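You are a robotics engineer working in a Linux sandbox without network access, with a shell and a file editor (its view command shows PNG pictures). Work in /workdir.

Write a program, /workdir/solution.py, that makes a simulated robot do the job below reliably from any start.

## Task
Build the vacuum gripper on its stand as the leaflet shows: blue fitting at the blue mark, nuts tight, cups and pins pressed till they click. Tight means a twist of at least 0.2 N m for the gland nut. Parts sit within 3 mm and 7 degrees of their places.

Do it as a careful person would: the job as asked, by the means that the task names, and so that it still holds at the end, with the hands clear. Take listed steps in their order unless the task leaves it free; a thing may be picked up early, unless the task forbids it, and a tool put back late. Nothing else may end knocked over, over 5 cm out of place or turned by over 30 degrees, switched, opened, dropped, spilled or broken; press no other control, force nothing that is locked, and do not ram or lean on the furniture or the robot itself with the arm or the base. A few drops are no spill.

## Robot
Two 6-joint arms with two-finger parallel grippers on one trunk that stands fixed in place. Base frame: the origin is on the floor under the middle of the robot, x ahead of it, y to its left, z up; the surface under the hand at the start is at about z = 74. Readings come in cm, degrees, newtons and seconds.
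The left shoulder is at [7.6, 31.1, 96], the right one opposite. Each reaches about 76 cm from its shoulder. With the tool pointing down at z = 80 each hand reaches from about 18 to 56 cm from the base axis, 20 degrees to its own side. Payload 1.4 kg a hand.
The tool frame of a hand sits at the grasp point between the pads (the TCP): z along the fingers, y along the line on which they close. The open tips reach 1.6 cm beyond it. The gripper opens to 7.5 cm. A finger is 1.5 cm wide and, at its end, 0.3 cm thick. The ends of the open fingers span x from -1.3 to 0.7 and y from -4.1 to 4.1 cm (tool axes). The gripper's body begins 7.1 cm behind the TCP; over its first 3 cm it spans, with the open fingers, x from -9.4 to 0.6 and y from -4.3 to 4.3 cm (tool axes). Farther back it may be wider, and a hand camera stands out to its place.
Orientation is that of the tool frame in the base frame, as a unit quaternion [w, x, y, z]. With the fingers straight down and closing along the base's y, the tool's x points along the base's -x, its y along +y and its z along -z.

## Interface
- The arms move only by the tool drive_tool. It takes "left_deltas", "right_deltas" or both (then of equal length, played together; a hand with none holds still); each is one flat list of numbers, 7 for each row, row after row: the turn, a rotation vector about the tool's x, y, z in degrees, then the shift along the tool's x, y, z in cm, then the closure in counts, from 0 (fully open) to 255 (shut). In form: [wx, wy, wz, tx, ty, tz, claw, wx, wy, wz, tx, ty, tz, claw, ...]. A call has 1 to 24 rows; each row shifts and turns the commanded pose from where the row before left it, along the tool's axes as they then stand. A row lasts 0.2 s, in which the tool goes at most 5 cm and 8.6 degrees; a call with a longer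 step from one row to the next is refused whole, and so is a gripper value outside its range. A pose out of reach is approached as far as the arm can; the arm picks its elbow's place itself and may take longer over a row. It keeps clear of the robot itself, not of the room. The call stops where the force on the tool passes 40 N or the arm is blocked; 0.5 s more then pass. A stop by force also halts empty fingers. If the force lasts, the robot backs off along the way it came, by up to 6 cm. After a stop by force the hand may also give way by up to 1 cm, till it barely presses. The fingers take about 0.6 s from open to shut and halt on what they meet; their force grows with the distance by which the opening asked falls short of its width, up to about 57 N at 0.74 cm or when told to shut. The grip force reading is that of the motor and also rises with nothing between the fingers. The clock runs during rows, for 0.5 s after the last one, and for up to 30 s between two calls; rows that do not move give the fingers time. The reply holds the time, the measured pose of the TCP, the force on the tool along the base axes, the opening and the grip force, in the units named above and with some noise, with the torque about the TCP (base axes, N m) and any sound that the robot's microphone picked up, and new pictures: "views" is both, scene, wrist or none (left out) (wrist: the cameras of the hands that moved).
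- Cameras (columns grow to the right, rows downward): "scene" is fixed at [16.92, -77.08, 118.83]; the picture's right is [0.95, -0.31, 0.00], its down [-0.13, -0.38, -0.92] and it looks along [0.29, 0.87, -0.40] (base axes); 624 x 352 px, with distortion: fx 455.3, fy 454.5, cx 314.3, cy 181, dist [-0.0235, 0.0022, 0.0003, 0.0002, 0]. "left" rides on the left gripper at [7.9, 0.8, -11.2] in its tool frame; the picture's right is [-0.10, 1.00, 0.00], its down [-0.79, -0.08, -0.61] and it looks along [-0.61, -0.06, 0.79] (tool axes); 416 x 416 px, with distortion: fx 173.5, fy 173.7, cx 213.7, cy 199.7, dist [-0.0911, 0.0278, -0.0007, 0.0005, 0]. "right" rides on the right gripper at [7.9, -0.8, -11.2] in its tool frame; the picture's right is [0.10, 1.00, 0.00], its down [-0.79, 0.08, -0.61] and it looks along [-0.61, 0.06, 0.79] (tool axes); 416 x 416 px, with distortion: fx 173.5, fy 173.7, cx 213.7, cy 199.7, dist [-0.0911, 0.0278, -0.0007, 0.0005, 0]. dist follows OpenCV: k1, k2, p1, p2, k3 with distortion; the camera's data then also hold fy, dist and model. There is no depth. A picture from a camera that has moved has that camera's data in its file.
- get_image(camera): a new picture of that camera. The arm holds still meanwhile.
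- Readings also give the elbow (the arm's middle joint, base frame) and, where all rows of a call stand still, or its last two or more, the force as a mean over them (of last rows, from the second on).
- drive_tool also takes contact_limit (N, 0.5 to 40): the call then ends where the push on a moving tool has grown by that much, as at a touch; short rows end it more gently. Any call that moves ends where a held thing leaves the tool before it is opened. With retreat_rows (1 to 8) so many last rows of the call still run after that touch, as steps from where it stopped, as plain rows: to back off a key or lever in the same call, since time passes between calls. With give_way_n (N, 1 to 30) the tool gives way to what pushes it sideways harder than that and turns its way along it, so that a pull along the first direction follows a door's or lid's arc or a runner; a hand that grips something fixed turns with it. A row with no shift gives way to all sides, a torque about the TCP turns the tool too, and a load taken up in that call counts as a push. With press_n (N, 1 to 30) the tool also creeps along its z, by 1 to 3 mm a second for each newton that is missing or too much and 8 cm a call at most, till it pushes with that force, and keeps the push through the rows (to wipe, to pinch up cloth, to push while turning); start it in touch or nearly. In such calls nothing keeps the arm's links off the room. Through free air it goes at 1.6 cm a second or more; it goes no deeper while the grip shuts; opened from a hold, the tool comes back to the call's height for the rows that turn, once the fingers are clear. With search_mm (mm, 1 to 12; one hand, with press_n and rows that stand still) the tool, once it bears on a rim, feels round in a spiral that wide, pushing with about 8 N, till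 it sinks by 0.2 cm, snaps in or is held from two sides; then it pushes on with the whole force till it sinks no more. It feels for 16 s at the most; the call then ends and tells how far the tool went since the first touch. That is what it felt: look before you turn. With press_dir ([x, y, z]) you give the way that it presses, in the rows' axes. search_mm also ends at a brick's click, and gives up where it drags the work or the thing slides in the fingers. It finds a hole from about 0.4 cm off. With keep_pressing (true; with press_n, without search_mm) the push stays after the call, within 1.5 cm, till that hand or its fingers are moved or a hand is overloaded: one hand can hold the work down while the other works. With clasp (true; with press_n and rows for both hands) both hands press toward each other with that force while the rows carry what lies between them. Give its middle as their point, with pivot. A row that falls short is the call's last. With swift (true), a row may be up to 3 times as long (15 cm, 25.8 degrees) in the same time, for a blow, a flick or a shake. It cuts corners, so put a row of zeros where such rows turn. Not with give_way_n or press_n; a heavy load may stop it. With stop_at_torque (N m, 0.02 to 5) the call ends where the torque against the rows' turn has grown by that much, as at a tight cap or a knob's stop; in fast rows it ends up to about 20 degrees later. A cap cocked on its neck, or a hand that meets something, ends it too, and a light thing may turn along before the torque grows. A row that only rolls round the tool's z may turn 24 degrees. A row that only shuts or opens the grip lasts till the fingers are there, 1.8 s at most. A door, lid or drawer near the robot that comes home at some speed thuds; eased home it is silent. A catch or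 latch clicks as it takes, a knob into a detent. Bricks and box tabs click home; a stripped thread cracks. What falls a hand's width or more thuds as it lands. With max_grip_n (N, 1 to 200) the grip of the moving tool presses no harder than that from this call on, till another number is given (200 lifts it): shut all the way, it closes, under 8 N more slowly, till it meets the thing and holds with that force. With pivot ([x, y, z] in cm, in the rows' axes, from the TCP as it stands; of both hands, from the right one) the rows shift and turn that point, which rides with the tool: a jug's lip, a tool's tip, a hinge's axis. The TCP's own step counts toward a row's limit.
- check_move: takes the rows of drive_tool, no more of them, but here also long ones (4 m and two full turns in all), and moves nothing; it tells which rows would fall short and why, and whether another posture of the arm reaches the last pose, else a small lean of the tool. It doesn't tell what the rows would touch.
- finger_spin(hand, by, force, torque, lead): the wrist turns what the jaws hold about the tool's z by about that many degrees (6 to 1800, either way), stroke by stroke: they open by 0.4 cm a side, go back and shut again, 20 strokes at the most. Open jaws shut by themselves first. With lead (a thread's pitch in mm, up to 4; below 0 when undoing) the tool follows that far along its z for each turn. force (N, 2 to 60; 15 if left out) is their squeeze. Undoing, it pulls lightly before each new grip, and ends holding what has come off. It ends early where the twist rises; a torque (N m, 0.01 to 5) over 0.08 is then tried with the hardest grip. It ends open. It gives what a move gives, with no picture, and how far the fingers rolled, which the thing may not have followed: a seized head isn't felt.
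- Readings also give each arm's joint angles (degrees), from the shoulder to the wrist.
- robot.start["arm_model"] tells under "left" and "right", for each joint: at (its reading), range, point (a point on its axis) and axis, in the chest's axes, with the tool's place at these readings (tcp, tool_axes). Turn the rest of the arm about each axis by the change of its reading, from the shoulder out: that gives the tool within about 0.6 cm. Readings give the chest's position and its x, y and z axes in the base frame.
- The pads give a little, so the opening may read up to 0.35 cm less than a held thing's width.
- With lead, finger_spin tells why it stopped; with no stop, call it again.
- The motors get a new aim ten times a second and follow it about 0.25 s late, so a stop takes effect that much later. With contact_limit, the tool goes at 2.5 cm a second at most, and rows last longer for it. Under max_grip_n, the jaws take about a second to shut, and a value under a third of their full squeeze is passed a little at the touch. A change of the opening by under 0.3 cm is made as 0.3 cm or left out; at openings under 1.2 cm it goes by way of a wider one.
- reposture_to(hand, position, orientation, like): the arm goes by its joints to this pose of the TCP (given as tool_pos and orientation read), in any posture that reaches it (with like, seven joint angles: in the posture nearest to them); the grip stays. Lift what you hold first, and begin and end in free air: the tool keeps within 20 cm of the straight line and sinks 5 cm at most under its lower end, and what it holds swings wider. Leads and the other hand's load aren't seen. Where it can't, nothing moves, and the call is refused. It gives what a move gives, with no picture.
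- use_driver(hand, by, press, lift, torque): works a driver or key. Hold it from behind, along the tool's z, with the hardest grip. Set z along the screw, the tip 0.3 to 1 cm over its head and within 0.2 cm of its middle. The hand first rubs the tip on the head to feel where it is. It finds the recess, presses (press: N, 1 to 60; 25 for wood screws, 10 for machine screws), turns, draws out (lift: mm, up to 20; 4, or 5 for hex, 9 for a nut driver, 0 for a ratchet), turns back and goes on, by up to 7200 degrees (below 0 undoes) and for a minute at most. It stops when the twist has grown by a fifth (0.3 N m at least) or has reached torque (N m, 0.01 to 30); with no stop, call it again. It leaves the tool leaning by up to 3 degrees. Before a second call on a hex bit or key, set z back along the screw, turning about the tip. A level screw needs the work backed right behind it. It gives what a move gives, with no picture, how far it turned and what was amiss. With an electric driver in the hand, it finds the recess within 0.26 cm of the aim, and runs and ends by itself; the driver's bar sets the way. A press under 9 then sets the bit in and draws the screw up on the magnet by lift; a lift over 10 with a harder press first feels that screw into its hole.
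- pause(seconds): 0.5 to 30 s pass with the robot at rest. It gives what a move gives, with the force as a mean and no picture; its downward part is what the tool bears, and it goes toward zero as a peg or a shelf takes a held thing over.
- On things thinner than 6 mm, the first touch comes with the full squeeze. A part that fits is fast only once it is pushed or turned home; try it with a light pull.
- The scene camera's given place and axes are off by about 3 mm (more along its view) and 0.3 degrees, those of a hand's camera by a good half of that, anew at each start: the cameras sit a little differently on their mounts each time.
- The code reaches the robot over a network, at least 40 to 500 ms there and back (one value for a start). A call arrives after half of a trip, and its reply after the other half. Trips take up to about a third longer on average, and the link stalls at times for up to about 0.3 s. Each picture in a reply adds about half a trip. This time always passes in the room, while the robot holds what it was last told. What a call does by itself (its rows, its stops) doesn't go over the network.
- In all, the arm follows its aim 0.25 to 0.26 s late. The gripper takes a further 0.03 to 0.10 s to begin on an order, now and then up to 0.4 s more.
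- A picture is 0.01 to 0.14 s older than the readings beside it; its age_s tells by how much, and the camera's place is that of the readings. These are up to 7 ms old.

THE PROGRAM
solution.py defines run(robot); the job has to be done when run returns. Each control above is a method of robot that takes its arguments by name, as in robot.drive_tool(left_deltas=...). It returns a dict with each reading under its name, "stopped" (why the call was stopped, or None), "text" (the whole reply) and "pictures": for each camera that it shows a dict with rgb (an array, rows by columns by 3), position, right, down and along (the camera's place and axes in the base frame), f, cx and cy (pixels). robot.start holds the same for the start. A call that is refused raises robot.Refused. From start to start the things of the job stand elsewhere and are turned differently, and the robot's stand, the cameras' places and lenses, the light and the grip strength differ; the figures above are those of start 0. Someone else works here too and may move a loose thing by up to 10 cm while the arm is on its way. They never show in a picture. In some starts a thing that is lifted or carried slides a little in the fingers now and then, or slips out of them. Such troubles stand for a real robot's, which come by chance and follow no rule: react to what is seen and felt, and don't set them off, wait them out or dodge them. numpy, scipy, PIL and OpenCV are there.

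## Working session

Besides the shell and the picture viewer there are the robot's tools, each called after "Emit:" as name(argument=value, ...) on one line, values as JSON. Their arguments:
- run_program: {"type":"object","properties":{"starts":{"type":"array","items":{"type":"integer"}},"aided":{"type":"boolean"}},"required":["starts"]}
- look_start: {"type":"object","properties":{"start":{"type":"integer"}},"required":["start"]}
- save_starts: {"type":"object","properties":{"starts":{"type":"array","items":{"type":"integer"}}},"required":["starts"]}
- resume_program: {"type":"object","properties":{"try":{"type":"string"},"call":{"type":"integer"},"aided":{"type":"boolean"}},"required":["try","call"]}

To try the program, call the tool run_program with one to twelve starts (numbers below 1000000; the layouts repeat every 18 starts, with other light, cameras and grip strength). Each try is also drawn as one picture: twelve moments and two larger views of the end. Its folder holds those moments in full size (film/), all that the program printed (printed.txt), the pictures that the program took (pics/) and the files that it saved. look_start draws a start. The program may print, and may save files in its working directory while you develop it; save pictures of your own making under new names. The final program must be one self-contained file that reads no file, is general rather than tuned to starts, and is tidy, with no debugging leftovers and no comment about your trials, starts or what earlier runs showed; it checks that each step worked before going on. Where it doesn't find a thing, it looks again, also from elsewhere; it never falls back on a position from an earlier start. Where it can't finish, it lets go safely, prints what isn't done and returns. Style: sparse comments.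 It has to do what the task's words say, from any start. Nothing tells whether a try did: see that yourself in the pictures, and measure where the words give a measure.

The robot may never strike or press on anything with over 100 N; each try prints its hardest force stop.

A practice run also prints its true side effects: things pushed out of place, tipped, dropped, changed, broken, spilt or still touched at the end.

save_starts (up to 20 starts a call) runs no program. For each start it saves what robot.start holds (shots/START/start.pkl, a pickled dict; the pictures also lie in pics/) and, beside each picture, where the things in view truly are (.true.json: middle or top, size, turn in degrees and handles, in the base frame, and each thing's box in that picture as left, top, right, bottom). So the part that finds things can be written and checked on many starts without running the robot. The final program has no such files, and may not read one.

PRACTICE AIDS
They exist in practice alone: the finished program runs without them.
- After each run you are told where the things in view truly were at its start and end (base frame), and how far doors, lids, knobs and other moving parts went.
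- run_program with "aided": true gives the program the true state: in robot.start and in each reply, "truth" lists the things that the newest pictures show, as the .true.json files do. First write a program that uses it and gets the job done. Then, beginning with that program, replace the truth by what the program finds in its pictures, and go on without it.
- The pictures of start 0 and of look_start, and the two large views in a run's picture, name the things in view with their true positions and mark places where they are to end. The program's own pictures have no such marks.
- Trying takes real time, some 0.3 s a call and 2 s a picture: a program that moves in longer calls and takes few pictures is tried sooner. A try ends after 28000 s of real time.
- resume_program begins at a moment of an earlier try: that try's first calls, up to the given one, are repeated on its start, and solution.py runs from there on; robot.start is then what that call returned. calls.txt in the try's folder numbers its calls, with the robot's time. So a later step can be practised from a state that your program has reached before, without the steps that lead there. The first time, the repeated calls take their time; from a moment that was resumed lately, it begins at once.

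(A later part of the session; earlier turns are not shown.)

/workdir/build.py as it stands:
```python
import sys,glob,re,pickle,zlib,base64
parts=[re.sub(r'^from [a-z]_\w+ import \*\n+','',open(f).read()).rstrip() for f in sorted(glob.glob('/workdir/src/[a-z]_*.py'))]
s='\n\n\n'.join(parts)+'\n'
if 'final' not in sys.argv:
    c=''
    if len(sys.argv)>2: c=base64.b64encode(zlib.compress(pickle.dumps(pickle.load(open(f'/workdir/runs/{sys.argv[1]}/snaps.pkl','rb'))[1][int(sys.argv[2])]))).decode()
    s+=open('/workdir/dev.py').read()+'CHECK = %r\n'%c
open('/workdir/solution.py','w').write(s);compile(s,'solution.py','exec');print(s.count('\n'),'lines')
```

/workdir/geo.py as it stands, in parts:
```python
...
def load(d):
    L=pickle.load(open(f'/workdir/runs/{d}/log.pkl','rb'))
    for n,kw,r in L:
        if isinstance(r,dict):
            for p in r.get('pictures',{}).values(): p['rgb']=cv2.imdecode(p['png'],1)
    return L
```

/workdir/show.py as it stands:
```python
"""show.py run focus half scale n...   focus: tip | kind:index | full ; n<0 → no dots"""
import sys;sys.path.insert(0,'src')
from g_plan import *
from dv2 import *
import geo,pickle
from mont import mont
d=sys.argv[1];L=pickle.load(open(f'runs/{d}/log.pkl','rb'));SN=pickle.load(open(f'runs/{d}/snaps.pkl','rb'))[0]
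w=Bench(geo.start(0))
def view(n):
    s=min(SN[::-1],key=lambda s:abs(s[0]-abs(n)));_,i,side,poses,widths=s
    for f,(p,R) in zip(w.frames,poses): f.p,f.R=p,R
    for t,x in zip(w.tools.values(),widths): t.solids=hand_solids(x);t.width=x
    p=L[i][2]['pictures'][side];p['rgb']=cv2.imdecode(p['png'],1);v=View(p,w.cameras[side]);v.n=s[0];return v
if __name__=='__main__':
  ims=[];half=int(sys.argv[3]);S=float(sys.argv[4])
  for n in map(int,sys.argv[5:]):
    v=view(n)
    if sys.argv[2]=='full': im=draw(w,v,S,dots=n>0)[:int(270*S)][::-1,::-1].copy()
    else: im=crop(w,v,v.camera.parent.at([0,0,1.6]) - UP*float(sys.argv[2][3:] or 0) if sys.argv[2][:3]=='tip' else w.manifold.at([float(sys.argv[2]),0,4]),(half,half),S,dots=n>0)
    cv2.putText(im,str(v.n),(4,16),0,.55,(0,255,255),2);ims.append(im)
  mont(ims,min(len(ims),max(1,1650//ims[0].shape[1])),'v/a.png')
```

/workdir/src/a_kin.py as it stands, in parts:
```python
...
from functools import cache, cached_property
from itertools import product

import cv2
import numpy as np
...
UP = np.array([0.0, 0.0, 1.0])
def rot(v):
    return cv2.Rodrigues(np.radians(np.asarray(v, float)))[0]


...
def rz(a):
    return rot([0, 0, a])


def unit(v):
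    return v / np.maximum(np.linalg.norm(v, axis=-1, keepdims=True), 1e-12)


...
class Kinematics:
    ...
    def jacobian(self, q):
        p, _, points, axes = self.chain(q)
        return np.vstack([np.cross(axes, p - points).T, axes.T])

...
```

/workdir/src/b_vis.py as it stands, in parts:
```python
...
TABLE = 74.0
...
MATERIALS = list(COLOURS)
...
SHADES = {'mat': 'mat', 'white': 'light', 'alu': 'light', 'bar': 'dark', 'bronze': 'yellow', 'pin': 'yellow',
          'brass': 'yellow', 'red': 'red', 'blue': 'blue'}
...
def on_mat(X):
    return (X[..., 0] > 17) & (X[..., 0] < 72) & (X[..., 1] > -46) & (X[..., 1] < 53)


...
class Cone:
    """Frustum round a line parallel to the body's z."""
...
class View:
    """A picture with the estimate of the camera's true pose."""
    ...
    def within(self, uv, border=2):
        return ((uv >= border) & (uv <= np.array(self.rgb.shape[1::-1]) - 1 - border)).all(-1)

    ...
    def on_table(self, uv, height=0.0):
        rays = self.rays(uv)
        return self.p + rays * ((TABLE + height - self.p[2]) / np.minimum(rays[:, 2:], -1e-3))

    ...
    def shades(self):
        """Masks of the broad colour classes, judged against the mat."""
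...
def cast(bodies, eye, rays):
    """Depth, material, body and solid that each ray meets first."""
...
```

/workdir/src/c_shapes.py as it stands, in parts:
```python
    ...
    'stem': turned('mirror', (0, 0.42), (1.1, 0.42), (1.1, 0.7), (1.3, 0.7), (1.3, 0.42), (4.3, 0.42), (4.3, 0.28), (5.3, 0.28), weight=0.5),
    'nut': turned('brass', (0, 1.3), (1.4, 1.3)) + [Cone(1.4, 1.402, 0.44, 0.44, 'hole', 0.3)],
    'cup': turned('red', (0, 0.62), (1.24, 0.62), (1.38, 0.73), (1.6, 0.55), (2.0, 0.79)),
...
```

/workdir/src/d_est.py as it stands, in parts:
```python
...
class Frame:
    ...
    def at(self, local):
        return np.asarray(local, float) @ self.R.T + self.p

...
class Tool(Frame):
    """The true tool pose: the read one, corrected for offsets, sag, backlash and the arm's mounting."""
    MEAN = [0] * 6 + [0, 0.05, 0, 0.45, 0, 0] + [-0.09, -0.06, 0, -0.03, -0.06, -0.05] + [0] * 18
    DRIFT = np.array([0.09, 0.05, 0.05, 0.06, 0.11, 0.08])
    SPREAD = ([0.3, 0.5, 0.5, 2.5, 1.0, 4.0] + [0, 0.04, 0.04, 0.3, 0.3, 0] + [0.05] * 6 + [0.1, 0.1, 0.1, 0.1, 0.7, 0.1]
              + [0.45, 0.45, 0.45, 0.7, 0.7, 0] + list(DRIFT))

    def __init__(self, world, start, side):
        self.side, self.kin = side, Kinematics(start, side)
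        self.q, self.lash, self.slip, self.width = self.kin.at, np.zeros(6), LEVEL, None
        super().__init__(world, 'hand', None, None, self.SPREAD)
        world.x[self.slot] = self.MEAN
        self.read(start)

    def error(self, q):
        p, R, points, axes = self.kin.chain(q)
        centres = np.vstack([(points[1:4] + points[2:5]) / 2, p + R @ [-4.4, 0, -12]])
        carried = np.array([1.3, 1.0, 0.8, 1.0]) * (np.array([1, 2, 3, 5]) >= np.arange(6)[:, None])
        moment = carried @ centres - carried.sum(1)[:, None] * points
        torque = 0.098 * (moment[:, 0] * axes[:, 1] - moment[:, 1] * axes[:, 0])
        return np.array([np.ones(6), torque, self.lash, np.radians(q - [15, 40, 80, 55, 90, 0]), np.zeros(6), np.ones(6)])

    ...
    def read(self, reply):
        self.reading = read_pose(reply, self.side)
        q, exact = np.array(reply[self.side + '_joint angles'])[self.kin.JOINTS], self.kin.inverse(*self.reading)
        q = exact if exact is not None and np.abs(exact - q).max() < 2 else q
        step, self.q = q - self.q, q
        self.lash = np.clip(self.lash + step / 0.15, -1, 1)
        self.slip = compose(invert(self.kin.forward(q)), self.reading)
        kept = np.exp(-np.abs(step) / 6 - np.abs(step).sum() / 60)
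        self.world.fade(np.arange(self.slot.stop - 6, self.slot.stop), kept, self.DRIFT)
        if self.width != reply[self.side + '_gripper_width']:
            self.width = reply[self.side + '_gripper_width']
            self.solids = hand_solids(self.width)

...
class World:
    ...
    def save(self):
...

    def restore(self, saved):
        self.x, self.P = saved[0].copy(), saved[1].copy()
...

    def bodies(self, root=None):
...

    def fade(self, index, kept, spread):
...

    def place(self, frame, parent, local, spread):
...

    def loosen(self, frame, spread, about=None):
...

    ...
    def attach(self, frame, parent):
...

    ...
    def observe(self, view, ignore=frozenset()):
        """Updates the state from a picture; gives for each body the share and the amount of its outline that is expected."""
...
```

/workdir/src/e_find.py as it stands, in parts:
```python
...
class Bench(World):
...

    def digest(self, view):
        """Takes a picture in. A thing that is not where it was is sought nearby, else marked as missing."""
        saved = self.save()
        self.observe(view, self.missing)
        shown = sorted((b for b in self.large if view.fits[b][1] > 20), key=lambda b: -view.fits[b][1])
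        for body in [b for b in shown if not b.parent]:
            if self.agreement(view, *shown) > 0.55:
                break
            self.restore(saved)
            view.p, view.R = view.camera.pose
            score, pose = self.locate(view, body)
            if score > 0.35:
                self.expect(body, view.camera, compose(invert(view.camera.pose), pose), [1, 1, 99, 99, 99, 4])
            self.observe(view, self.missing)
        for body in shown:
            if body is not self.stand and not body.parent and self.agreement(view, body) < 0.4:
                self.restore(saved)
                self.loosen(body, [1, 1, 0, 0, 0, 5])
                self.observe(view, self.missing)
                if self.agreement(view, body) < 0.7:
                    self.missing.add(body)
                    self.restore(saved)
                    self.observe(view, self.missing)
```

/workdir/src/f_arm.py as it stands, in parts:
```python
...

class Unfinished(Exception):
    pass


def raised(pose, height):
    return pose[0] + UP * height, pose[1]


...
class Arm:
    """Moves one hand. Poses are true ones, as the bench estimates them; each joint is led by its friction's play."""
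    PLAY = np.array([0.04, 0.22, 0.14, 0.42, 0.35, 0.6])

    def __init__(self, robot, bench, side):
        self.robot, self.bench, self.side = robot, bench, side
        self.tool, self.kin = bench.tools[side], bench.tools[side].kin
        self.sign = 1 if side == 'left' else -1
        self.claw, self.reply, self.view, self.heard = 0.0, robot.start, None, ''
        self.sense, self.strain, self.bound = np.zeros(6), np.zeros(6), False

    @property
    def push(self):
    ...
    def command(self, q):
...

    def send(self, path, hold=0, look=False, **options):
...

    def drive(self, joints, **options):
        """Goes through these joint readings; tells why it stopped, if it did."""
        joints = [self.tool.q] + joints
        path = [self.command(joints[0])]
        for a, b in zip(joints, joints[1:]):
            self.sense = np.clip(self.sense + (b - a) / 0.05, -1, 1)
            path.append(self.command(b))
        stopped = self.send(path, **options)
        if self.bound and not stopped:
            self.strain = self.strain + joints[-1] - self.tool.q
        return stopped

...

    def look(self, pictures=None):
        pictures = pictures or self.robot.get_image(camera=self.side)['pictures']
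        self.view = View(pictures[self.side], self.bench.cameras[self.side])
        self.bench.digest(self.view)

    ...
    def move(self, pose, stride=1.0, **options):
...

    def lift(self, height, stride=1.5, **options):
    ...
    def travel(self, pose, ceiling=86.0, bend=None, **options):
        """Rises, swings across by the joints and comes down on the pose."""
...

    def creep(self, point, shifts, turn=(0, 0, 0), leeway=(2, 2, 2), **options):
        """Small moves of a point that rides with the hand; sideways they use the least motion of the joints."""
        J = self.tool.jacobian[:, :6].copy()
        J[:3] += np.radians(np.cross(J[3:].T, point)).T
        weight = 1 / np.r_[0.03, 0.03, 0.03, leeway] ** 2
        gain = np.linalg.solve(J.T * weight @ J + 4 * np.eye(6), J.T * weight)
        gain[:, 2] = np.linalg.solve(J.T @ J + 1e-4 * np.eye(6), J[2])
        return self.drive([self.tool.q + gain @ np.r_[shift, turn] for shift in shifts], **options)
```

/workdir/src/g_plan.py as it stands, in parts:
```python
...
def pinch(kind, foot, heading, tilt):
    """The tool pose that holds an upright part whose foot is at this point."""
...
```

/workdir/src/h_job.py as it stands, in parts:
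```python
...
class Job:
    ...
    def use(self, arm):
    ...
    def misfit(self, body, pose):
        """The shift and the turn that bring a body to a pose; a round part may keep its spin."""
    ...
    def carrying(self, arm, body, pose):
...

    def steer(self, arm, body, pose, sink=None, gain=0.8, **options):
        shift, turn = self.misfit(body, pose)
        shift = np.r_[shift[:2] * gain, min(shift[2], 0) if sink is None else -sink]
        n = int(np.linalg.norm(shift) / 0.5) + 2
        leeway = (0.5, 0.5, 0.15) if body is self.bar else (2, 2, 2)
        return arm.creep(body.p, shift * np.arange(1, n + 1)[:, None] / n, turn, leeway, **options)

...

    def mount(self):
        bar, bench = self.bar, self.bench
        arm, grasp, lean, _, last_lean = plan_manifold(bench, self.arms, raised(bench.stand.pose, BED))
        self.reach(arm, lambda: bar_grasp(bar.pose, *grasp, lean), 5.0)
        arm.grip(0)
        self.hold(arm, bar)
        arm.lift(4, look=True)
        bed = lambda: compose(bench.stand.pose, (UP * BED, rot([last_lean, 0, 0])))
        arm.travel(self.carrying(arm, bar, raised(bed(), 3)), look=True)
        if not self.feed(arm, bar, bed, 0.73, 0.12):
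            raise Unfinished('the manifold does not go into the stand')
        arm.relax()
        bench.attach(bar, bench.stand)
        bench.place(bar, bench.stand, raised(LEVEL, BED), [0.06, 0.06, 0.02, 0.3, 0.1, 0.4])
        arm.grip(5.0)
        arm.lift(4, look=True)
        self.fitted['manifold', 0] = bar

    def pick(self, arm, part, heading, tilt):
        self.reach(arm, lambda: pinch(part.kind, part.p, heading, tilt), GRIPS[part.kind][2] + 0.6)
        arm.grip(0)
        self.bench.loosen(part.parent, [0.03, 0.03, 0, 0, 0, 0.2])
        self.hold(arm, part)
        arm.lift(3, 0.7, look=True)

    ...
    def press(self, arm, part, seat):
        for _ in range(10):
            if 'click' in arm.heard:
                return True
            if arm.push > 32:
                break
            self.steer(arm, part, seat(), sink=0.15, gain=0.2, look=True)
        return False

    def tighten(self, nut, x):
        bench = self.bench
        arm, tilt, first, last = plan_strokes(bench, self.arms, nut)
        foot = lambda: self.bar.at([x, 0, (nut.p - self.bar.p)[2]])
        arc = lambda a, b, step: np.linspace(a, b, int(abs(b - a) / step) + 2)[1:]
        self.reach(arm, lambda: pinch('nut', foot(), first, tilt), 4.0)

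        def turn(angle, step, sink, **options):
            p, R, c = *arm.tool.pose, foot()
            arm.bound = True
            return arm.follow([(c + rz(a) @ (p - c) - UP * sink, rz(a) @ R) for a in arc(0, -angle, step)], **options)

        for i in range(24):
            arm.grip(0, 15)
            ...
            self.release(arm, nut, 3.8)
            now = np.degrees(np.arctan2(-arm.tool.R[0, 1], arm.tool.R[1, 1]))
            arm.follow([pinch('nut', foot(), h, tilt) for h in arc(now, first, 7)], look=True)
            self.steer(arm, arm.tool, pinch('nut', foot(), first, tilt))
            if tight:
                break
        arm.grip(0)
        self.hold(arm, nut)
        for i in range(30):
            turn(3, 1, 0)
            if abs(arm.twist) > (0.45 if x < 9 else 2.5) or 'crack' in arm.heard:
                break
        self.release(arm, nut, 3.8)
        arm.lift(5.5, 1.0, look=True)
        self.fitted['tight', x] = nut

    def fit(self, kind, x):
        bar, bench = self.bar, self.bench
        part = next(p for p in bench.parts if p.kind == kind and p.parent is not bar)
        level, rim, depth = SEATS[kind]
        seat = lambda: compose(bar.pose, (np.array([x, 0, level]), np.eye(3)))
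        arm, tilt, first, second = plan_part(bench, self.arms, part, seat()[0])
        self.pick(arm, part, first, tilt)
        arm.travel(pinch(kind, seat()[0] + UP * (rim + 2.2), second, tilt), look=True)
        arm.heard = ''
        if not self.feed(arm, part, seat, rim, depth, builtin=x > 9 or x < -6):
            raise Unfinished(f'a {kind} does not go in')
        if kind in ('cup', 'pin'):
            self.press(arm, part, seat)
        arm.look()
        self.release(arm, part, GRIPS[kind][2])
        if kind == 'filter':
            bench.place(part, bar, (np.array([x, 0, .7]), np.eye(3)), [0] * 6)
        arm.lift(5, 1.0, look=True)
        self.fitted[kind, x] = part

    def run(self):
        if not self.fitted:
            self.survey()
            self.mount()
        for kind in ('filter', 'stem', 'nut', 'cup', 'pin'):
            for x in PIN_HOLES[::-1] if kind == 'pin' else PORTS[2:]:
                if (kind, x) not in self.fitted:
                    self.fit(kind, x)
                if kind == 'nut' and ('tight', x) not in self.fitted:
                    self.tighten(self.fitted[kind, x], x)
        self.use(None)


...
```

```bash
cd /workdir
python - <<'E'
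s=open('/workdir/src/d_est.py').read()
s=s.replace('''    SPREAD = ([0.3''','''    STRAINED = np.array([0.1, 0.1, 0.1, 0.35, 0.35, 0.4])
    SPREAD = ([0.3''')
s=s.replace('''LEVEL, None
        super()''','''LEVEL, None
        self.bound, self.strained, self.load = False, False, 0.0
        super()''')
s=s.replace("[1.3, 1.0, 0.8, 1.0]) * (np.array([1, 2, 3, 5])","[1.3, 1.0, 0.8, 1.0, -self.load / 9.8]) * (np.array([1, 2, 3, 5, 5])").replace("p + R @ [-4.4, 0, -12]])","p + R @ [-4.4, 0, -12], p])")
s=s.replace('''        self.world.fade(np.arange(self.slot.stop - 6, self.slot.stop), kept, self.DRIFT)
''','''        kept *= 0.7 if self.bound else 0.2 if self.strained else 1
        self.world.fade(np.arange(self.slot.stop - 6, self.slot.stop), kept, self.STRAINED if self.bound else self.DRIFT)
        self.strained, self.load = self.bound, self.bound * max(reply[self.side + '_ft_force'][2] - 3, 0)
''')
open('/workdir/src/d_est.py','w').write(s)

s=open('/workdir/src/f_arm.py').read()
s=s.replace('''    PLAY = np.array([0.04, 0.22, 0.14, 0.42, 0.35, 0.6])
''','''    PLAY = np.array([0.04, 0.22, 0.14, 0.45, 0.4, 0.6])
    SERVO_GIVE = np.array([0.15, 0.15, 0.2, 0.45, 1.5, 1.5])  # degrees per N m
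    WHOLE_GIVE = np.array([0.2, 0.2, 0.25, 0.9, 2.0, 2.0])
''')
s=s.replace("self.sense, self.strain, self.bound = np.zeros(6), np.zeros(6), False\n\n    @property","self.sense, self.strain = np.zeros(6), np.zeros(6)\n\n    @property")
a=s.index('    def drive(');b=s.index('    def look(')
s=s[:a]+'''    def rates(self, point):
        """How a point that rides with the hand shifts and turns for a degree of each joint."""
        J = self.tool.jacobian[:, :6]
        return np.vstack([J[:3] + np.radians(np.cross(J[3:].T, point)).T, J[3:]])

    def torques(self, force):
        return np.degrees(self.rates(self.tool.at([0, 0, 1.5]))[:3]).T @ force / 100

    def drive(self, joints, keep=1.0, **options):
        """Goes through these joint readings; in contact it keeps its downward push and sheds any other strain."""
        joints = [self.tool.q] + joints
        path = [self.command(joints[0])]
        strains = np.linspace(self.strain, self.SERVO_GIVE * self.torques(-UP * self.tool.load * keep), min(len(joints), 4))[1:]
        for i, (a, b) in enumerate(zip(joints, joints[1:])):
            self.sense, self.strain = np.clip(self.sense * keep + (b - a) / 0.05, -1, 1), strains[min(i, 2)]
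            path.append(self.command(b))
        stopped = self.send(path, **options)
        if self.tool.bound and not stopped:
            self.strain = self.strain + joints[-1] - self.tool.q
        return stopped

    def relax(self):
        """Takes the command back to where the hand is, so that it no longer pushes."""
        back = (self.WHOLE_GIVE - self.SERVO_GIVE) * self.torques(UP * self.tool.load)
        self.tool.bound = False
        self.drive(list(np.linspace(self.tool.q, self.tool.q + back, 3 + int(self.tool.load / 8))[1:]), keep=0)

'''+s[b:]
a=s.index('    def creep(')
s=s[:a]+'''    def creep(self, point, shifts, turn=(0, 0, 0), leeway=(2, 2, 2), force=(0, 0, 0), **options):
        """Small moves of a point that rides with the hand, sideways by the least motion of the joints, with a growing force."""
        J, weight = self.rates(point), 1 / np.r_[0.03, 0.03, 0.03, leeway] ** 2
        gain = np.linalg.solve(J.T * weight @ J + 4 * np.eye(6), J.T * weight)
        gain[:, 2] = np.linalg.solve(J.T @ J + 1e-4 * np.eye(6), J[2])
        leans = np.linspace(0, self.WHOLE_GIVE * self.torques(force), len(shifts) + 1)[1:]
        return self.drive([self.tool.q + gain @ np.r_[shift, turn] + lean for shift, lean in zip(shifts, leans)], **options)
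'''
s=s.replace('''class Unfinished(Exception):
    pass
''','''class Unfinished(Exception):
    """The job cannot go on."""


class Setback(Exception):
    """A step has failed and may be tried again."""
''')
open('/workdir/src/f_arm.py','w').write(s)

s=open('/workdir/src/c_shapes.py').read()
s+='''
# How a loose part can rest: the lean of its axis and the height of its foot.
RESTS = {'filter': [(0, 0), (90, 0.455)], 'stem': [(95, 0.8)], 'nut': [(0, 0), (180, 1.4), (90, 1.3)],
         'cup': [(0, 0), (180, 2.0), (85, 0.62)], 'pin': [(90, 0.575)]}
LENGTHS = {'filter': 1.2, 'stem': 5.3, 'nut': 1.4, 'cup': 2.0, 'pin': 5.0}
'''
s=s.replace("[Cone(1.4, 1.402, 0.44, 0.44, 'hole', 0.3)]","[Cone(1.4, 1.402, 0.44, 0.44, 'hole', 0.3), Cone(-0.002, 0, 0.78, 0.78, 'hole', 0.3)]")
open('/workdir/src/c_shapes.py','w').write(s)

s=open('/workdir/src/e_find.py').read()
s=s.replace('''    def digest(self''','''    def lose(self, part):
        self.missing.add(part)
        part.last = part.p
        self.place(part, None, (np.array([-500.0, 0, TABLE]), np.eye(3)), [0] * 6)

    def strays(self, view, part):
        """Patches of a part's colour that no known thing explains, as lists of pixels."""
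        uv = np.argwhere(view.shades[SHADES[MATERIALS[part.solids[0].material]]])[:, ::-1]
        if not len(uv):
            return []
        rays = view.rays(uv)
        depth, material, _, _ = cast(self.bodies(), view.p, rays)
        plain = np.isin(material, [MATERIALS.index(name) for name in ('mat', 'white', 'alu', 'bar')])
        mask = np.zeros(view.rgb.shape[:2], np.uint8)
        mask[tuple(uv[plain & on_mat(view.p + rays * depth[:, None])].T[::-1])] = 1
        count, labels = cv2.connectedComponents(cv2.morphologyEx(mask, cv2.MORPH_OPEN, np.ones((3, 3))))
        return [np.argwhere(labels == i)[:, ::-1] for i in range(1, count)]

    def explain(self, view, part, patch):
        """Resting poses of a part that would look like the patch, the best first, each with its overlap and its support."""
        low, high = patch.min(0) - 12, patch.max(0) + 13
        uv = np.mgrid[low[0]:high[0], low[1]:high[1]].reshape(2, -1).T
        shown = np.zeros(high - low, bool)
        shown[tuple((patch - low).T)] = True
        shown, rays, options = shown.ravel(), view.rays(uv), []
        behind = cast(self.bodies(), view.p, rays)[0] * view.within(uv, 0)
        for floor, (lean, height) in product((0, 0.78, 1.8), RESTS[part.kind]):
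            for yaw in range(0, 360, 15) if lean % 180 else (0,):
                R = rz(yaw) @ rot([0, lean, 0])
                half = R[:, 2] * LENGTHS[part.kind] / 2
                spot = lambda pixels: view.on_table(pixels.mean(0), floor + height + half[2])[0]
                ghost = SimpleNamespace(p=spot(patch) - half, R=R, solids=part.solids)
                depth, _, owner, _ = cast(self.large, np.r_[spot(patch)[:2], TABLE + 20], -UP[None])
                if abs(20 - depth[0] - floor) > 0.2:
                    break
                for _ in range(2):
                    pose = ghost.p, R
                    depth, _, hit, _ = cast([ghost], view.p, rays)
                    drawn = (hit == 0) & (depth < behind)
                    if drawn.any():
                        ghost.p = ghost.p + spot(patch) - spot(uv[drawn])
                options.append(((drawn & shown).sum() / (drawn | shown).sum(), pose, self.large[owner[0]] if floor else None))
        return sorted(options, key=lambda o: -o[0])

    def recover(self, view, part):
        """Finds a lost part afresh; keeps the result only where its outline fits."""
        options = [o for patch in self.strays(view, part) if len(patch) < 2500 for o in self.explain(view, part, patch)[:3]]
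        saved, best = self.save(), (1.2, None)
        for overlap, pose, support in sorted((o for o in options if o[0] > 0.5), key=lambda o: -o[0])[:4]:
            self.restore(saved)
            self.place(part, None, pose, [0.02] * 3 + [0.5] * 3)
            self.loosen(part, [0.3, 0.3, 0, 0, 0, 8], (part.at(UP * LENGTHS[part.kind] / 2), np.eye(3)))
            self.attach(part, support)
            self.observe(view, self.missing - {part})
            score = overlap + view.fits[part][0] + 0.1 * (part.R[2, 2] > 0.9)
            if score > best[0]:
                best = score, self.save()
        self.restore(best[1] or saved)
        view.p, view.R = view.camera.pose
        if best[1]:
            self.missing.discard(part)

    def digest(self''')
open('/workdir/src/e_find.py','w').write(s)
s=open('/workdir/src/a_kin.py').read()
s=s.replace("from itertools import product\n","from itertools import product\nfrom types import SimpleNamespace\n")
open('/workdir/src/a_kin.py','w').write(s)

s=open('/workdir/src/h_job.py').read()
a=s.index('    def steer(');b=s.index('    def mount(')
s=s[:a]+'''    def steer(self, arm, body, pose, sink=None, gain=0.8, force=(0, 0, 0), **options):
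        shift, turn = self.misfit(body, pose)
        shift = np.r_[shift[:2] * gain, min(shift[2], 0) if sink is None else -sink]
        n = int(np.linalg.norm(shift) / 0.5 + np.linalg.norm(np.multiply(force, [0.8, 0.8, 0.2]))) + 2
        leeway = (0.6, 2, 0.2) if body is self.bar else (2, 2, 2)
        return arm.creep(body.p, shift * np.arange(1, n + 1)[:, None] / n, turn, leeway, force, **options)

    def feed(self, arm, body, seat, rim, depth):
        """Lowers a held body past a rim until it is within the depth over its seat, sliding it inward where it is held up."""
        height = lambda: (body.p - seat()[0])[2]
        arm.move(self.carrying(arm, body, raised(seat(), rim + 1.1)), 0.5)
        self.steer(arm, body, raised(seat(), rim + 0.55), look=True)
        self.steer(arm, body, raised(seat(), rim + 0.2))
        arm.tool.bound, stuck, side, last = True, 0, 1.0, None
        for _ in range(40):
            if arm.push > 6:
                arm.look()
            if height() < depth:
                return True
            if arm.push <= 6:
                self.steer(arm, body, seat(), sink=min(height() + 0.15, 0.5), gain=0.7 if height() > rim - 0.2 else 0.3)
                continue
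            stuck += 1
            if stuck > 8:
                break
            side += 0.8 * (last is not None and np.linalg.norm(body.p - last) < 0.06)
            last = body.p
            toward = unit((seat()[0] - body.p) * [1, 1, 0])
            self.steer(arm, body, seat(), sink=0, force=toward * side + UP * (arm.push - 9))
        return False

    def reach(self, arm, body, pose, opening):
        """Brings the open hand round a body, to a pose that is asked anew after each picture."""
        self.use(arm).claw = 255 * (1 - opening / 7.5)
        arm.travel(raised(pose(), 4), look=True)
        self.confirm(arm, body)
        arm.move(raised(pose(), 1.0), 0.8, look=True)
        self.confirm(arm, body)
        self.steer(arm, arm.tool, raised(pose(), 0.35))
        self.steer(arm, arm.tool, pose())

    def confirm(self, arm, body):
        share, amount = arm.view.fits[body]
        if share < 0.35 and amount > 2:
            self.bench.lose(body)
            arm.lift(8, look=True)
            raise Setback(f'a {body.kind} is gone')

'''+s[b:]
s=s.replace("self.reach(arm, lambda: bar_grasp","self.reach(arm, bar, lambda: bar_grasp").replace("self.reach(arm, lambda: pinch(part","self.reach(arm, part, lambda: pinch(part").replace("self.reach(arm, lambda: pinch('nut'","self.reach(arm, nut, lambda: pinch('nut'")
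s=s.replace("            self.steer(arm, part, seat(), sink=0.15, gain=0.2, look=True)","            self.steer(arm, part, seat(), sink=0.1, gain=0.5, force=-UP * 3, look=True)").replace("for _ in range(10):\n            if 'click'","for _ in range(16):\n            if 'click'")
s=s.replace("            arm.bound = True\n","            arm.tool.bound = True\n")
s=s.replace('''        for i in range(30):
            turn(3, 1, 0)
            if abs(arm.twist) > (0.45 if x < 9 else 2.5) or 'crack' in arm.heard:
                break
''','''        for limit in (0.3, 0.5) if x < 9 else (0.3, 0.6, 0.9, 1.3, 2):
            turn(30, 1.5, 0, stop_at_torque=limit, look=True)
            arm.relax()
''')
s=s.replace('''        part = next(p for p in bench.parts if p.kind == kind and p.parent is not bar)
''','''        part = next(p for p in bench.parts if p.kind == kind and p.parent is not bar)
        if part in bench.missing:
            bench.recover(next(iter(self.out)).view, part)
''').replace(", builtin=x > 9 or x < -6","")
s=s.replace('''                if (kind, x) not in self.fitted:
                    self.fit(kind, x)
''','''                for _ in range(4):
                    if (kind, x) not in self.fitted:
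                        try:
                            self.fit(kind, x)
                        except Setback:
                            pass
''')
open('/workdir/src/h_job.py','w').write(s)
E
python build.py 009_start0 49; cat > t6.py <<'E'
import sys;sys.argv=['',sys.argv[1]]+sys.argv[2:]
from show import *
import time
ck=pickle.load(open(f'runs/{d}/snaps.pkl','rb'))[1][49];F=w.frames
w.read(L[49][2]);w.restore((ck['x'],ck['P'],[(None if i is None else F[i],l) for i,l in ck['links']]));w.missing=set()
for n in (50,51):
    w.read(L[n][2]);p=L[n][2]['pictures']['left'];p['rgb']=cv2.imdecode(p['png'],1);v=View(p,w.cameras['left']);w.digest(v);part=w.parts[1];print(v.fits[part]);w.lose(part);t=time.time()
    print([(len(x),[(round(o[0],2),o[1][1][2,2].round()) for o in w.explain(v,part,x)[:3]]) for x in w.strays(v,part)]);w.recover(v,part);print(part.p,part.R[:,2],part.parent and part.parent.kind,time.time()-t)
E
OMP_NUM_THREADS=1 python t6.py 009_start0; sed -n '47,51p' runs/009_start0/calls.txt; sed -n '23,26p' runs/009_start0/calls.txt
```

```text
1404 lines
(np.float64(0.0), np.float64(22.0))
[(41, [(np.float64(0.3), np.float64(0.0)), (np.float64(0.3), np.float64(0.0)), (np.float64(0.3), np.float64(0.0))]), (97, [(np.float64(0.96), np.float64(0.0)), (np.float64(0.96), np.float64(0.0)), (np.float64(0.89), np.float64(1.0))])]
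[46.28455802 28.27792375 75.79888106] [-4.98806784e-04  1.90077383e-04  9.99999858e-01] rack 0.7356634140014648
(np.float64(0.112377895590777), np.float64(22.0))
[(98, [(np.float64(0.96), np.float64(0.0)), (np.float64(0.96), np.float64(0.0)), (np.float64(0.84), np.float64(0.0))])]
[47.12734336 25.12215468 76.2578697 ] [ 0.88108053 -0.47296215  0.00197654] rack 0.6435058116912842
47 105.5 s drive_tool
48 106.8 s drive_tool
49 108.8 s drive_tool
50 113.6 s drive_tool
51 115.3 s drive_tool
23 66.3 s drive_tool
24 66.5 s get_image
25 68.0 s drive_tool
26 69.1 s drive_tool
```

```bash
cd /workdir && sed -i 's/score = overlap + view.fits\[part\]\[0\] + 0.1 \*/score = overlap + view.fits[part][0] + 0.3 */' src/e_find.py && sed -i 's/product((0, 0.78, 1.8), RESTS\[part.kind\])/product((0, 0.78, 1.8), RESTS[part.kind][:1])/' src/e_find.py && python build.py 009_start0 49
```

```text
1404 lines
```

Emit:
resume_program(try="009_start0", call=49, aided=true)

```text
start 0: the program ran to its end; ended at 838 s after 337 calls; force stops 1, the hardest at 42 N; side effects: gr pin is still touched; picture: runs/011_start0/film.png
truly, at the start (base frame, cm): gripper manifold middle [31.5, 8.1, 75.5], turned 91.0 degrees; bronze filter middle [46.4, 35.9, 76.4], turned -102.0 degrees; cup stem middle [55.2, 34.0, 77.3], turned -102.0 degrees; bronze filter middle [45.5, 32.0, 76.4], turned -102.0 degrees; cup stem middle [54.3, 30.1, 77.3], turned -102.0 degrees; bronze filter middle [44.7, 28.1, 76.4], turned -102.0 degrees; cup stem middle [53.5, 26.2, 77.3], turned -102.0 degrees; bronze filter middle [43.8, 24.2, 76.4], turned -102.0 degrees; cup stem middle [52.6, 22.3, 77.3], turned -102.0 degrees; gland nut middle [44.3, -16.4, 75.5], turned -104.0 degrees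; suction cup middle [49.9, -17.8, 75.8], turned -104.0 degrees; gland nut middle [43.1, -21.0, 75.5], turned -104.0 degrees; suction cup middle [48.7, -22.5, 75.8], turned -104.0 degrees; gland nut middle [41.9, -25.7, 75.5], turned -104.0 degrees; suction cup middle [47.6, -27.1, 75.8], turned -104.0 degrees; gland nut middle [40.8, -30.3, 75.5], turned -104.0 degrees
truly, at the end (base frame, cm): gripper manifold middle [45.7, 1.7, 78.6], turned -92.0 degrees; cup stem middle [46.5, -1.2, 81.8], turned -127.0 degrees; cup stem middle [46.3, -7.4, 82.1], turned -128.0 degrees; bronze filter middle [44.7, 28.1, 76.4], turned -102.0 degrees; cup stem middle [53.5, 26.2, 77.3], turned -102.0 degrees; bronze filter middle [43.8, 24.2, 76.4], turned -102.0 degrees; cup stem middle [52.6, 22.2, 77.3], turned -102.0 degrees; gland nut middle [46.5, -1.3, 80.4], turned -136.0 degrees; suction cup middle [46.5, -1.0, 84.6], turned -97.0 degrees; gland nut middle [46.3, -7.4, 80.7], turned -129.0 degrees; suction cup middle [46.3, -7.2, 84.9], turned -94.0 degrees; gland nut middle [41.9, -25.6, 75.5], turned -104.0 degrees; suction cup middle [47.5, -27.0, 75.8], turned -104.0 degrees; gland nut middle [40.8, -30.3, 75.5], turned -104.0 degrees; suction cup middle [46.4, -31.7, 75.8], turned -104.0 degrees; centring pin middle [46.4, -4.4, 80.7], turned -106.0 degrees
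Traceback (most recent call last):
  File "solution.py", line 1394, in run
    try: _run(rec)
         ~~~~^^^^^
  File "solution.py", line 1321, in run
    Job(robot).run()
    ~~~~~~~~~~~~~~^^
  File "solution.py", line 1312, in run
    self.fit(kind, x)
    ~~~~~~~~^^^^^^^^^
  File "solution.py", line 1385, in g
    try: return f(j, *a, **k)
                ~^^^^^^^^^^^^
  File "solution.py", line 1293, in fit
    raise Unfinished(f'a {kind} does not go in')
<run_path>.Unfinished: a pin does not go in
```

```bash
cd /workdir; grep -n '>>' runs/011_start0/o.txt | cut -c1-60 | tr '\n' ';'; echo; cat > sec.sh <<'E'
#!/bin/bash
# sec.sh RUN from to
awk -v a=$2 -v b=$3 '/^[0-9]+ /{n=$1} n>=a&&n<=b' runs/$1/o.txt | sed -e 's/ [sbr][0-9]*\/[0-9]*//g; s/  */ /g; s/\(manifold\|filter\|stem\|nut\|cup\|pin\)\[/[/; s/\/5[5-9]//' | cut -c1-${4:-150}
E
chmod +x sec.sh; ./sec.sh 011_start0 57 128
```

```text
1:>> fit filter 9.23 @49 0s;2:>> pick left filter 0 25 @49 0s;5:>> confirm left filter @50 5s;8:>> confirm left filter @51 7s;16:>> feed left filter . 0.5 0.2 @56 20s;28:>> fit stem 3.08 @65 35s;29:>> pick left stem 0 20 @65 36s;32:>> confirm left stem @66 41s;35:>> confirm left stem @67 43s;43:>> feed left stem . 1.1 0.3 @72 56s;55:>> fit stem 9.23 @81 72s;56:>> pick left stem 0 25 @81 73s;59:>> confirm left stem @82 77s;62:>> confirm left stem @83 80s;70:>> feed left stem . 1.1 0.3 @88 90s;83:>> fit nut 3.08 @98 109s;84:>> pick right nut 10 20 @98 110s;89:>> confirm right nut @101 120s;92:>> confirm right nut @102 123s;100:>> feed right nut . 4.4 0.3 @107 138s;122:>> tighten nut 3.08 @126 177s;125:>> confirm right nut @127 181s;128:>> confirm right nut @128 184s;200:>> fit nut 9.23 @186 393s;201:>> pick right nut 10 15 @186 394s;204:>> confirm right nut @187 398s;207:>> confirm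 right nut @188 401s;215:>> feed right nut . 4.4 0.3 @193 414s;235:>> tighten nut 9.23 @210 450s;238:>> confirm right nut @211 453s;241:>> confirm right nut @212 455s;322:>> fit cup 3.08 @276 708s;323:>> pick right cup 10 20 @276 710s;326:>> confirm right cup @277 713s;329:>> confirm right cup @278 716s;337:>> feed right cup . 1.0 0.7 @283 729s;346:>> press right cup . @290 746s;364:>> fit cup 9.23 @300 782s;365:>> pick right cup 10 15 @300 783s;368:>> confirm right cup @301 787s;371:>> confirm right cup @302 790s;379:>> feed right cup . 1.0 0.7 @307 804s;387:>> press right cup . @313 825s;409:>> fit pin 6.155 @325 874s;410:>> pick left pin 0 25 @325 875s;414:>> confirm left pin @327 882s;417:>> confirm left pin @328 884s;425:>> feed left pin . 1.2 0.8 @333 896s;432:>> press left pin . @338 908s;470:>> fit pin -6.155 @358 1033s;471:>> pick left pin 0 15 @358 1034s;474:>> confirm left pin @359 1041s;477:>> confirm left pin @360 1044s;485:>> feed left pin . 1.2 0.8 @365 1059s;
57 l 3r [9.28 .04 4.24][-.2 -.4] F[-9 7 -1] T0.07 w0.79 ~[-.2 .3 -.0]y-143 t1
58 l 3r [9.15 -.10 3.42][.2 -.0] F[2 -2 1] T0.05 w0.79 ~[-.2 .3 -.1]y-143 t2
 look [.04 .05 -.02] m85/160 [9.12 -.05 3.40][.0 -.3]87/10
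59 l 2r [9.15 .01 3.25][-.0 -.3] F[-7 6 2] T0.05 w0.79 ~[-.1 .3 -.0]y-143 t2
60 l 3r [9.27 .06 2.84][-.2 -.4] F[-4 3 1] T-0.03 w0.79 ~[-.1 .4 -.0]y-143 t2
61 l 2r [9.36 .07 2.66][-.2 -.4] F[-4 4 5] T-0.04 w0.79 ~[-.2 .3 .0]y-143 t2
 look [.05 .05 .04] m82/158 [9.31 .12 2.69][-.3 -.5]85/3
63 l 2r [9.41 .20 2.91][-.5 -.6] F[-7 7 -0] T0.05 w0.79 ~[-.2 .2 -.0]y-143 t1
64 l 1r [46.24 -6.70 81.66] F[-5 5 0] T-0.08 w1.99/0 ~[-.3 .2 -2.3]y-146 t0
65 l 6r [46.35 -6.74 86.18] F[3 -3 -3] T-0.03 w1.99/0 ~[-.1 .4 -.1]y-146 t0
 look [.03 .02 -.02] m91/130 [9.23 .00 .70][.0 .0]0/0
>> fit stem 3.08 @65 35s
>> pick left stem 0 20 @65 36s
66 l 18r [53.91 33.98 82.63] F[0 1 3] T0.05 w2.79/0 ~[-.1 .4 -.1]y-146 t0
 look [.01 .05 -.00] [9.23 .00 .70][-.0 -.0]0/0
>> confirm left stem @66 41s
67 l 5r [54.25 33.93 79.50] F[-1 -0 3] T0.08 w2.79/0 ~[-.1 .4 -.1]y-146 t0
 look [-.00 .09 -.03] [9.23 -.00 .70][-.0 -.0]0/0
>> confirm left stem @67 43s
68 l 3r [54.38 33.94 78.74] F[-1 -0 3] T0.07 w2.79/0 ~[-.1 .4 -.1]y-146 t0
69 l 2r [54.34 33.87 78.36] F[-5 -0 2] T0.06 w2.79/0 ~[-.1 .4 -.1]y-146 t0
70 l 2r [54.35 33.82 78.37] F[-6 0 2] T0.03 w0.68 ~[-.1 .4 -.1]y-146 t0
71 l 5r [-31.35 8.48 .87][-.1 -.1] F[3 1 -4] T0.02 w0.68 ~[-.1 .3 -.1]y-102 t0
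 look [-.05 -.00 -.13] [-31.36 8.44 .76][.0 -.0]57/7
72 l 17r [3.22 -.03 5.57][-.2 -.0] F[-2 0 2] T-0.09 w0.68 ~[-.0 .3 .1]y-122 t0
 look [-.10 -.15 .06] m90/162 [3.37 -.12 5.63][-.3 -.2]70/7
>> feed left stem . 1.1 0.3 @72 56s
73 l 4r [2.88 -.02 4.06][.3 -.1] F[-5 4 0] T0.08 w0.68 ~[-.2 .4 -.0]y-122 t0
74 l 3r [3.12 .02 3.63][.1 -.3] F[1 -1 3] T0.00 w0.68 ~[-.3 .5 -.1]y-122 t0
 look [.13 .15 -.01] m89/185 [2.97 .16 3.62][-.0 -.4]65/6
75 l 2r [3.00 .13 3.30][-.1 -.4] F[0 1 2] T-0.04 w0.68 ~[-.2 .4 -.0]y-122 t0
76 l 3r [3.10 -.00 2.75][-.1 -.4] F[-1 1 2] T-0.01 w0.68 ~[-.2 .4 .0]y-122 t0
77 l 3r [3.16 -.02 2.15][-.1 -.4] F[-1 1 3] T-0.05 w0.68 ~[-.3 .4 .0]y-123 t0
 look [.08 .05 .03] m87/174 [3.11 .06 2.18][-.1 -.4]74/2
79 l 2r [3.11 -.02 2.09][-.1 -.4] F[-2 2 1] T0.00 w0.68 ~[-.2 .4 -.0]y-123 t0
80 l 1r [45.95 -.58 82.31] F[-2 3 1] T-0.01 w2.17/0 ~[-.2 .4 -.2]y-123 t0
81 l 6r [46.10 -.69 86.94] F[2 0 -3] T0.02 w2.17/0 ~[-.2 .4 -.2]y-123 t0
 look [.04 .04 -.03] m91/136 [3.06 -.03 2.00][-.2 -1.7]77/11
>> fit stem 9.23 @81 72s
>> pick left stem 0 25 @81 73s
82 l 15r [52.97 30.00 82.65] F[1 0 3] T0.09 w2.77/0 ~[-.2 .4 -.1]y-123 t0
 look [.05 .04 .07] [3.06 -.03 2.00][-.2 -1.7]0/0
>> confirm left stem @82 77s
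83 l 5r [53.29 29.84 79.45] F[-0 0 2] T-0.06 w2.77/0 ~[-.2 .4 -.1]y-123 t0
 look [-.02 .05 -.06] [3.06 -.03 2.00][-.2 -1.7]0/0
>> confirm left stem @83 80s
84 l 3r [53.33 29.95 78.72] F[-4 -0 3] T0.00 w2.77/0 ~[-.2 .4 -.1]y-123 t0
85 l 2r [53.38 29.89 78.45] F[-0 0 2] T-0.02 w2.77/0 ~[-.2 .4 -.1]y-123 t0
86 l 2r [53.36 29.87 78.34] F[3 1 4] T-0.04 w0.68 ~[-.2 .4 -.1]y-123 t0
87 l 5r [-27.50 7.79 1.04][-.0 -.6] F[1 -0 -4] T-0.01 w0.68 ~[-.1 .3 -.1]y-102 t0
 look [-.01 -.03 -.08] [-27.47 7.82 .95][.0 -1.5]73/7
88 l 18r [9.24 -.13 5.35][-.4 -1.1] F[-1 0 2] T-0.10 w0.68 ~[-.1 .3 .0]y-133 t0
 look [-.07 -.09 .06] m87/112 [9.34 -.22 5.41][-.6 -1.1]78/7
>> feed left stem . 1.1 0.3 @88 90s
89 l 3r [9.25 .06 4.28][-.2 -.1] F[-7 6 0] T0.04 w0.68 ~[-.2 .4 -.0]y-133 t1
90 l 3r [9.16 -.10 3.44][.2 .2] F[0 -0 2] T0.04 w0.68 ~[-.2 .4 -.1]y-133 t2
 look [.02 .04 -.00] m85/119 [9.13 -.08 3.44][.1 .1]81/6
91 l 2r [9.22 -.06 3.12][.1 .1] F[-8 7 0] T0.04 w0.68 ~[-.2 .5 -.1]y-133 t2
92 l 3r [9.27 .07 2.82][.0 -.0] F[-1 0 4] T0.06 w0.68 ~[-.2 .4 -.1]y-133 t2
93 l 3r [9.21 .06 2.35][-.1 -.0] F[-0 -1 2] T0.06 w0.68 ~[-.1 .3 .0]y-133 t2
94 l 3r [9.23 .08 1.92][.1 .2] F[-3 2 2] T0.05 w0.68 ~[-.2 .3 .0]y-133 t2
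 look [-.00 -.02 .04] m86/107 [9.25 .06 1.96][.1 .1]80/4
96 l 2r [9.21 .04 1.95][.1 .1] F[7 -7 3] T-0.08 w0.68 ~[-.2 .4 -.0]y-133 t2
97 l 1r [46.38 -6.80 82.47] F[-5 5 0] T-0.04 w2.17/0 ~[-.2 .4 -.1]y-133 t0
98 l 6r [46.30 -6.78 86.79] F[1 -1 -3] T-0.04 w2.17/0 ~[-.2 .4 -.1]y-133 t0
 look [.01 -.00 -.03] m87/95 [9.23 .01 1.92][.2 -.8]76/12
>> fit nut 3.08 @98 109s
>> pick right nut 10 20 @98 110s
99 l 24r [25.64 41.87 98.49] F[4 2 2] T0.05 w2.17/0 ~[-.2 .4 -.1]y-133 t0
100 l 1r [25.63 41.86 98.49] F[4 2 2] T0.08 w2.17/0 ~[-.2 .4 -.1]y-133 t0
101 r 18r [43.39 -16.65 81.03] F[0 0 3] T0.07 w4.09/0 ~[-.2 .4 -.1]y-133 t0
 look [-.00 .15 .06] m78/70 [9.25 .03 1.89][.6 -.3]70/10
>> confirm right nut @101 120s
102 r 5r [43.29 -16.72 77.81] F[-1 1 3] T0.09 w4.09/0 ~[-.2 .4 -.0]y-133 t0
 look [-.03 .01 .01] m72/50 [9.25 .03 1.90][.6 -.3]68/3
>> confirm right nut @102 123s
103 r 3r [43.41 -16.74 77.18] F[-1 -1 2] T0.03 w4.09/0 ~[-.2 .4 -.0]y-133 t0
104 r 2r [43.45 -16.76 76.87] F[-3 -1 4] T0.06 w4.09/0 ~[-.2 .4 -.0]y-133 t0
105 r 2r [43.50 -16.79 76.83] F[-0 0 4] T0.05 w2.52 ~[-.2 .4 -.0]y-133 t0
106 r 5r [19.00 -2.53 1.03][-.0 .4] F[0 0 -5] T0.05 w2.52 ~[-.3 .3 -.1]y-104 t0
 look [-.00 .00 -.08] m77/68 [19.00 -2.56 .94][-.4 2.1]97/43
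107 r 11r [3.26 -.12 9.66][-.8 1.5] F[-7 -5 -1] T0.08 w2.52 ~[-.3 .3 .0]y-94 t0
 look [-.04 .12 .01] m88/107 [3.13 -.14 9.66][-1.0 1.8]96/43
>> feed right nut . 4.4 0.3 @107 138s
108 r 3r [3.26 -.31 7.82][-.6 .8] F[9 6 0] T0.07 w2.52 ~[-.1 .5 .1]y-95 t1
109 r 2r [3.06 .07 7.81][-.1 -.1] F[5 4 0] T0.08 w2.52 ~[-.2 .5 .2]y-95 t2
 look [.14 .03 .12] m88/117 [3.02 .21 7.93][.1 -.2]97/43
110 r 3r [3.11 .00 7.47][-.0 -.0] F[3 2 1] T0.05 w2.52 ~[-.1 .3 .0]y-95 t2
111 r 3r [3.00 .02 7.19][.1 -.2] F[0 -1 2] T0.07 w2.52 ~[-.1 .4 .0]y-95 t2
112 r 3r [3.05 .07 6.88][.1 -.2] F[-1 -2 1] T0.08 w2.52 ~[-.1 .4 .0]y-95 t2
113 r 3r [3.01 .11 6.52][.1 -.2] F[0 0 2] T0.05 w2.52 ~[-.1 .3 -.0]y-95 t2
114 r 3r [2.99 .06 6.08][.0 -.2] F[-2 -2 2] T0.05 w2.52 ~[-.1 .4 .0]y-95 t2
115 r 3r [3.02 .12 5.64][.0 -.2] F[-1 -1 2] T0.07 w2.52 ~[-.1 .3 -.0]y-95 t2
116 r 3r [2.99 .12 5.25][-.0 -.2] F[-2 -2 2] T0.06 w2.52 ~[-.2 .3 .1]y-95 t2
117 r 3r [3.01 .11 4.83][-.0 -.2] F[-3 -1 2] T0.07 w2.52 ~[-.1 .3 .1]y-95 t2
118 r 3r [2.96 .10 4.45][-.0 -.2] F[-1 -1 2] T0.04 w2.52 ~[-.1 .3 .1]y-95 t2
119 r 3r [2.92 .09 4.16][-.0 -.2] F[-0 -0 2] T0.07 w2.52 ~[-.1 .4 .0]y-95 t2
120 r 3r [2.90 .08 3.72][-.0 -.2] F[-2 -2 2] T0.11 w2.52 ~[-.1 .4 .1]y-95 t2
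121 r 3r [2.98 .11 3.28][.0 -.2] F[1 0 1] T0.07 w2.52 ~[-.2 .3 .0]y-95 t2
122 r 3r [3.11 .03 2.86][-.1 .0] F[0 -0 3] T0.03 w2.52 ~[-.2 .3 .1]y-95 t1
 look [.01 .03 -.02] m77/127 [3.07 .05 2.83][-.3 .1]79/33
124 r 2r [3.03 .09 2.88][-.3 .2] F[-9 -7 -3] T-0.02 w2.52 ~[-.1 .3 .0]y-95 t0
125 r 1r [46.07 -.88 81.57] F[1 1 0] T0.00 w3.52/0 ~[-.1 .3 -.1]y-95 t0
126 r 6r [46.20 -.88 86.41] F[1 1 -4] T-0.07 w3.52/0 ~[-.1 .3 -.1]y-95 t0
 look [.02 .04 .00] m87/108 [3.03 .14 2.74][-1.5 1.2]86/44
>> tighten nut 3.08 @126 177s
127 r 17r [46.52 -1.22 85.62] F[8 5 2] T-0.05 w4.02/0 ~[-.2 .2 .1]y-95 t0
 look [.07 -.11 .03] m87 [3.07 .04 2.85][-1.4 .5]70/44
>> confirm right nut @127 181s
128 r 4r [46.48 -1.13 82.51] F[-1 -1 3] T-0.04 w4.02/0 ~[-.2 .3 -.0]y-95 t0
 look [.03 -.06 .07] m87/66 [3.07 .03 2.85][-1.5 -.1]70/50
>> confirm right nut @128 184s
```

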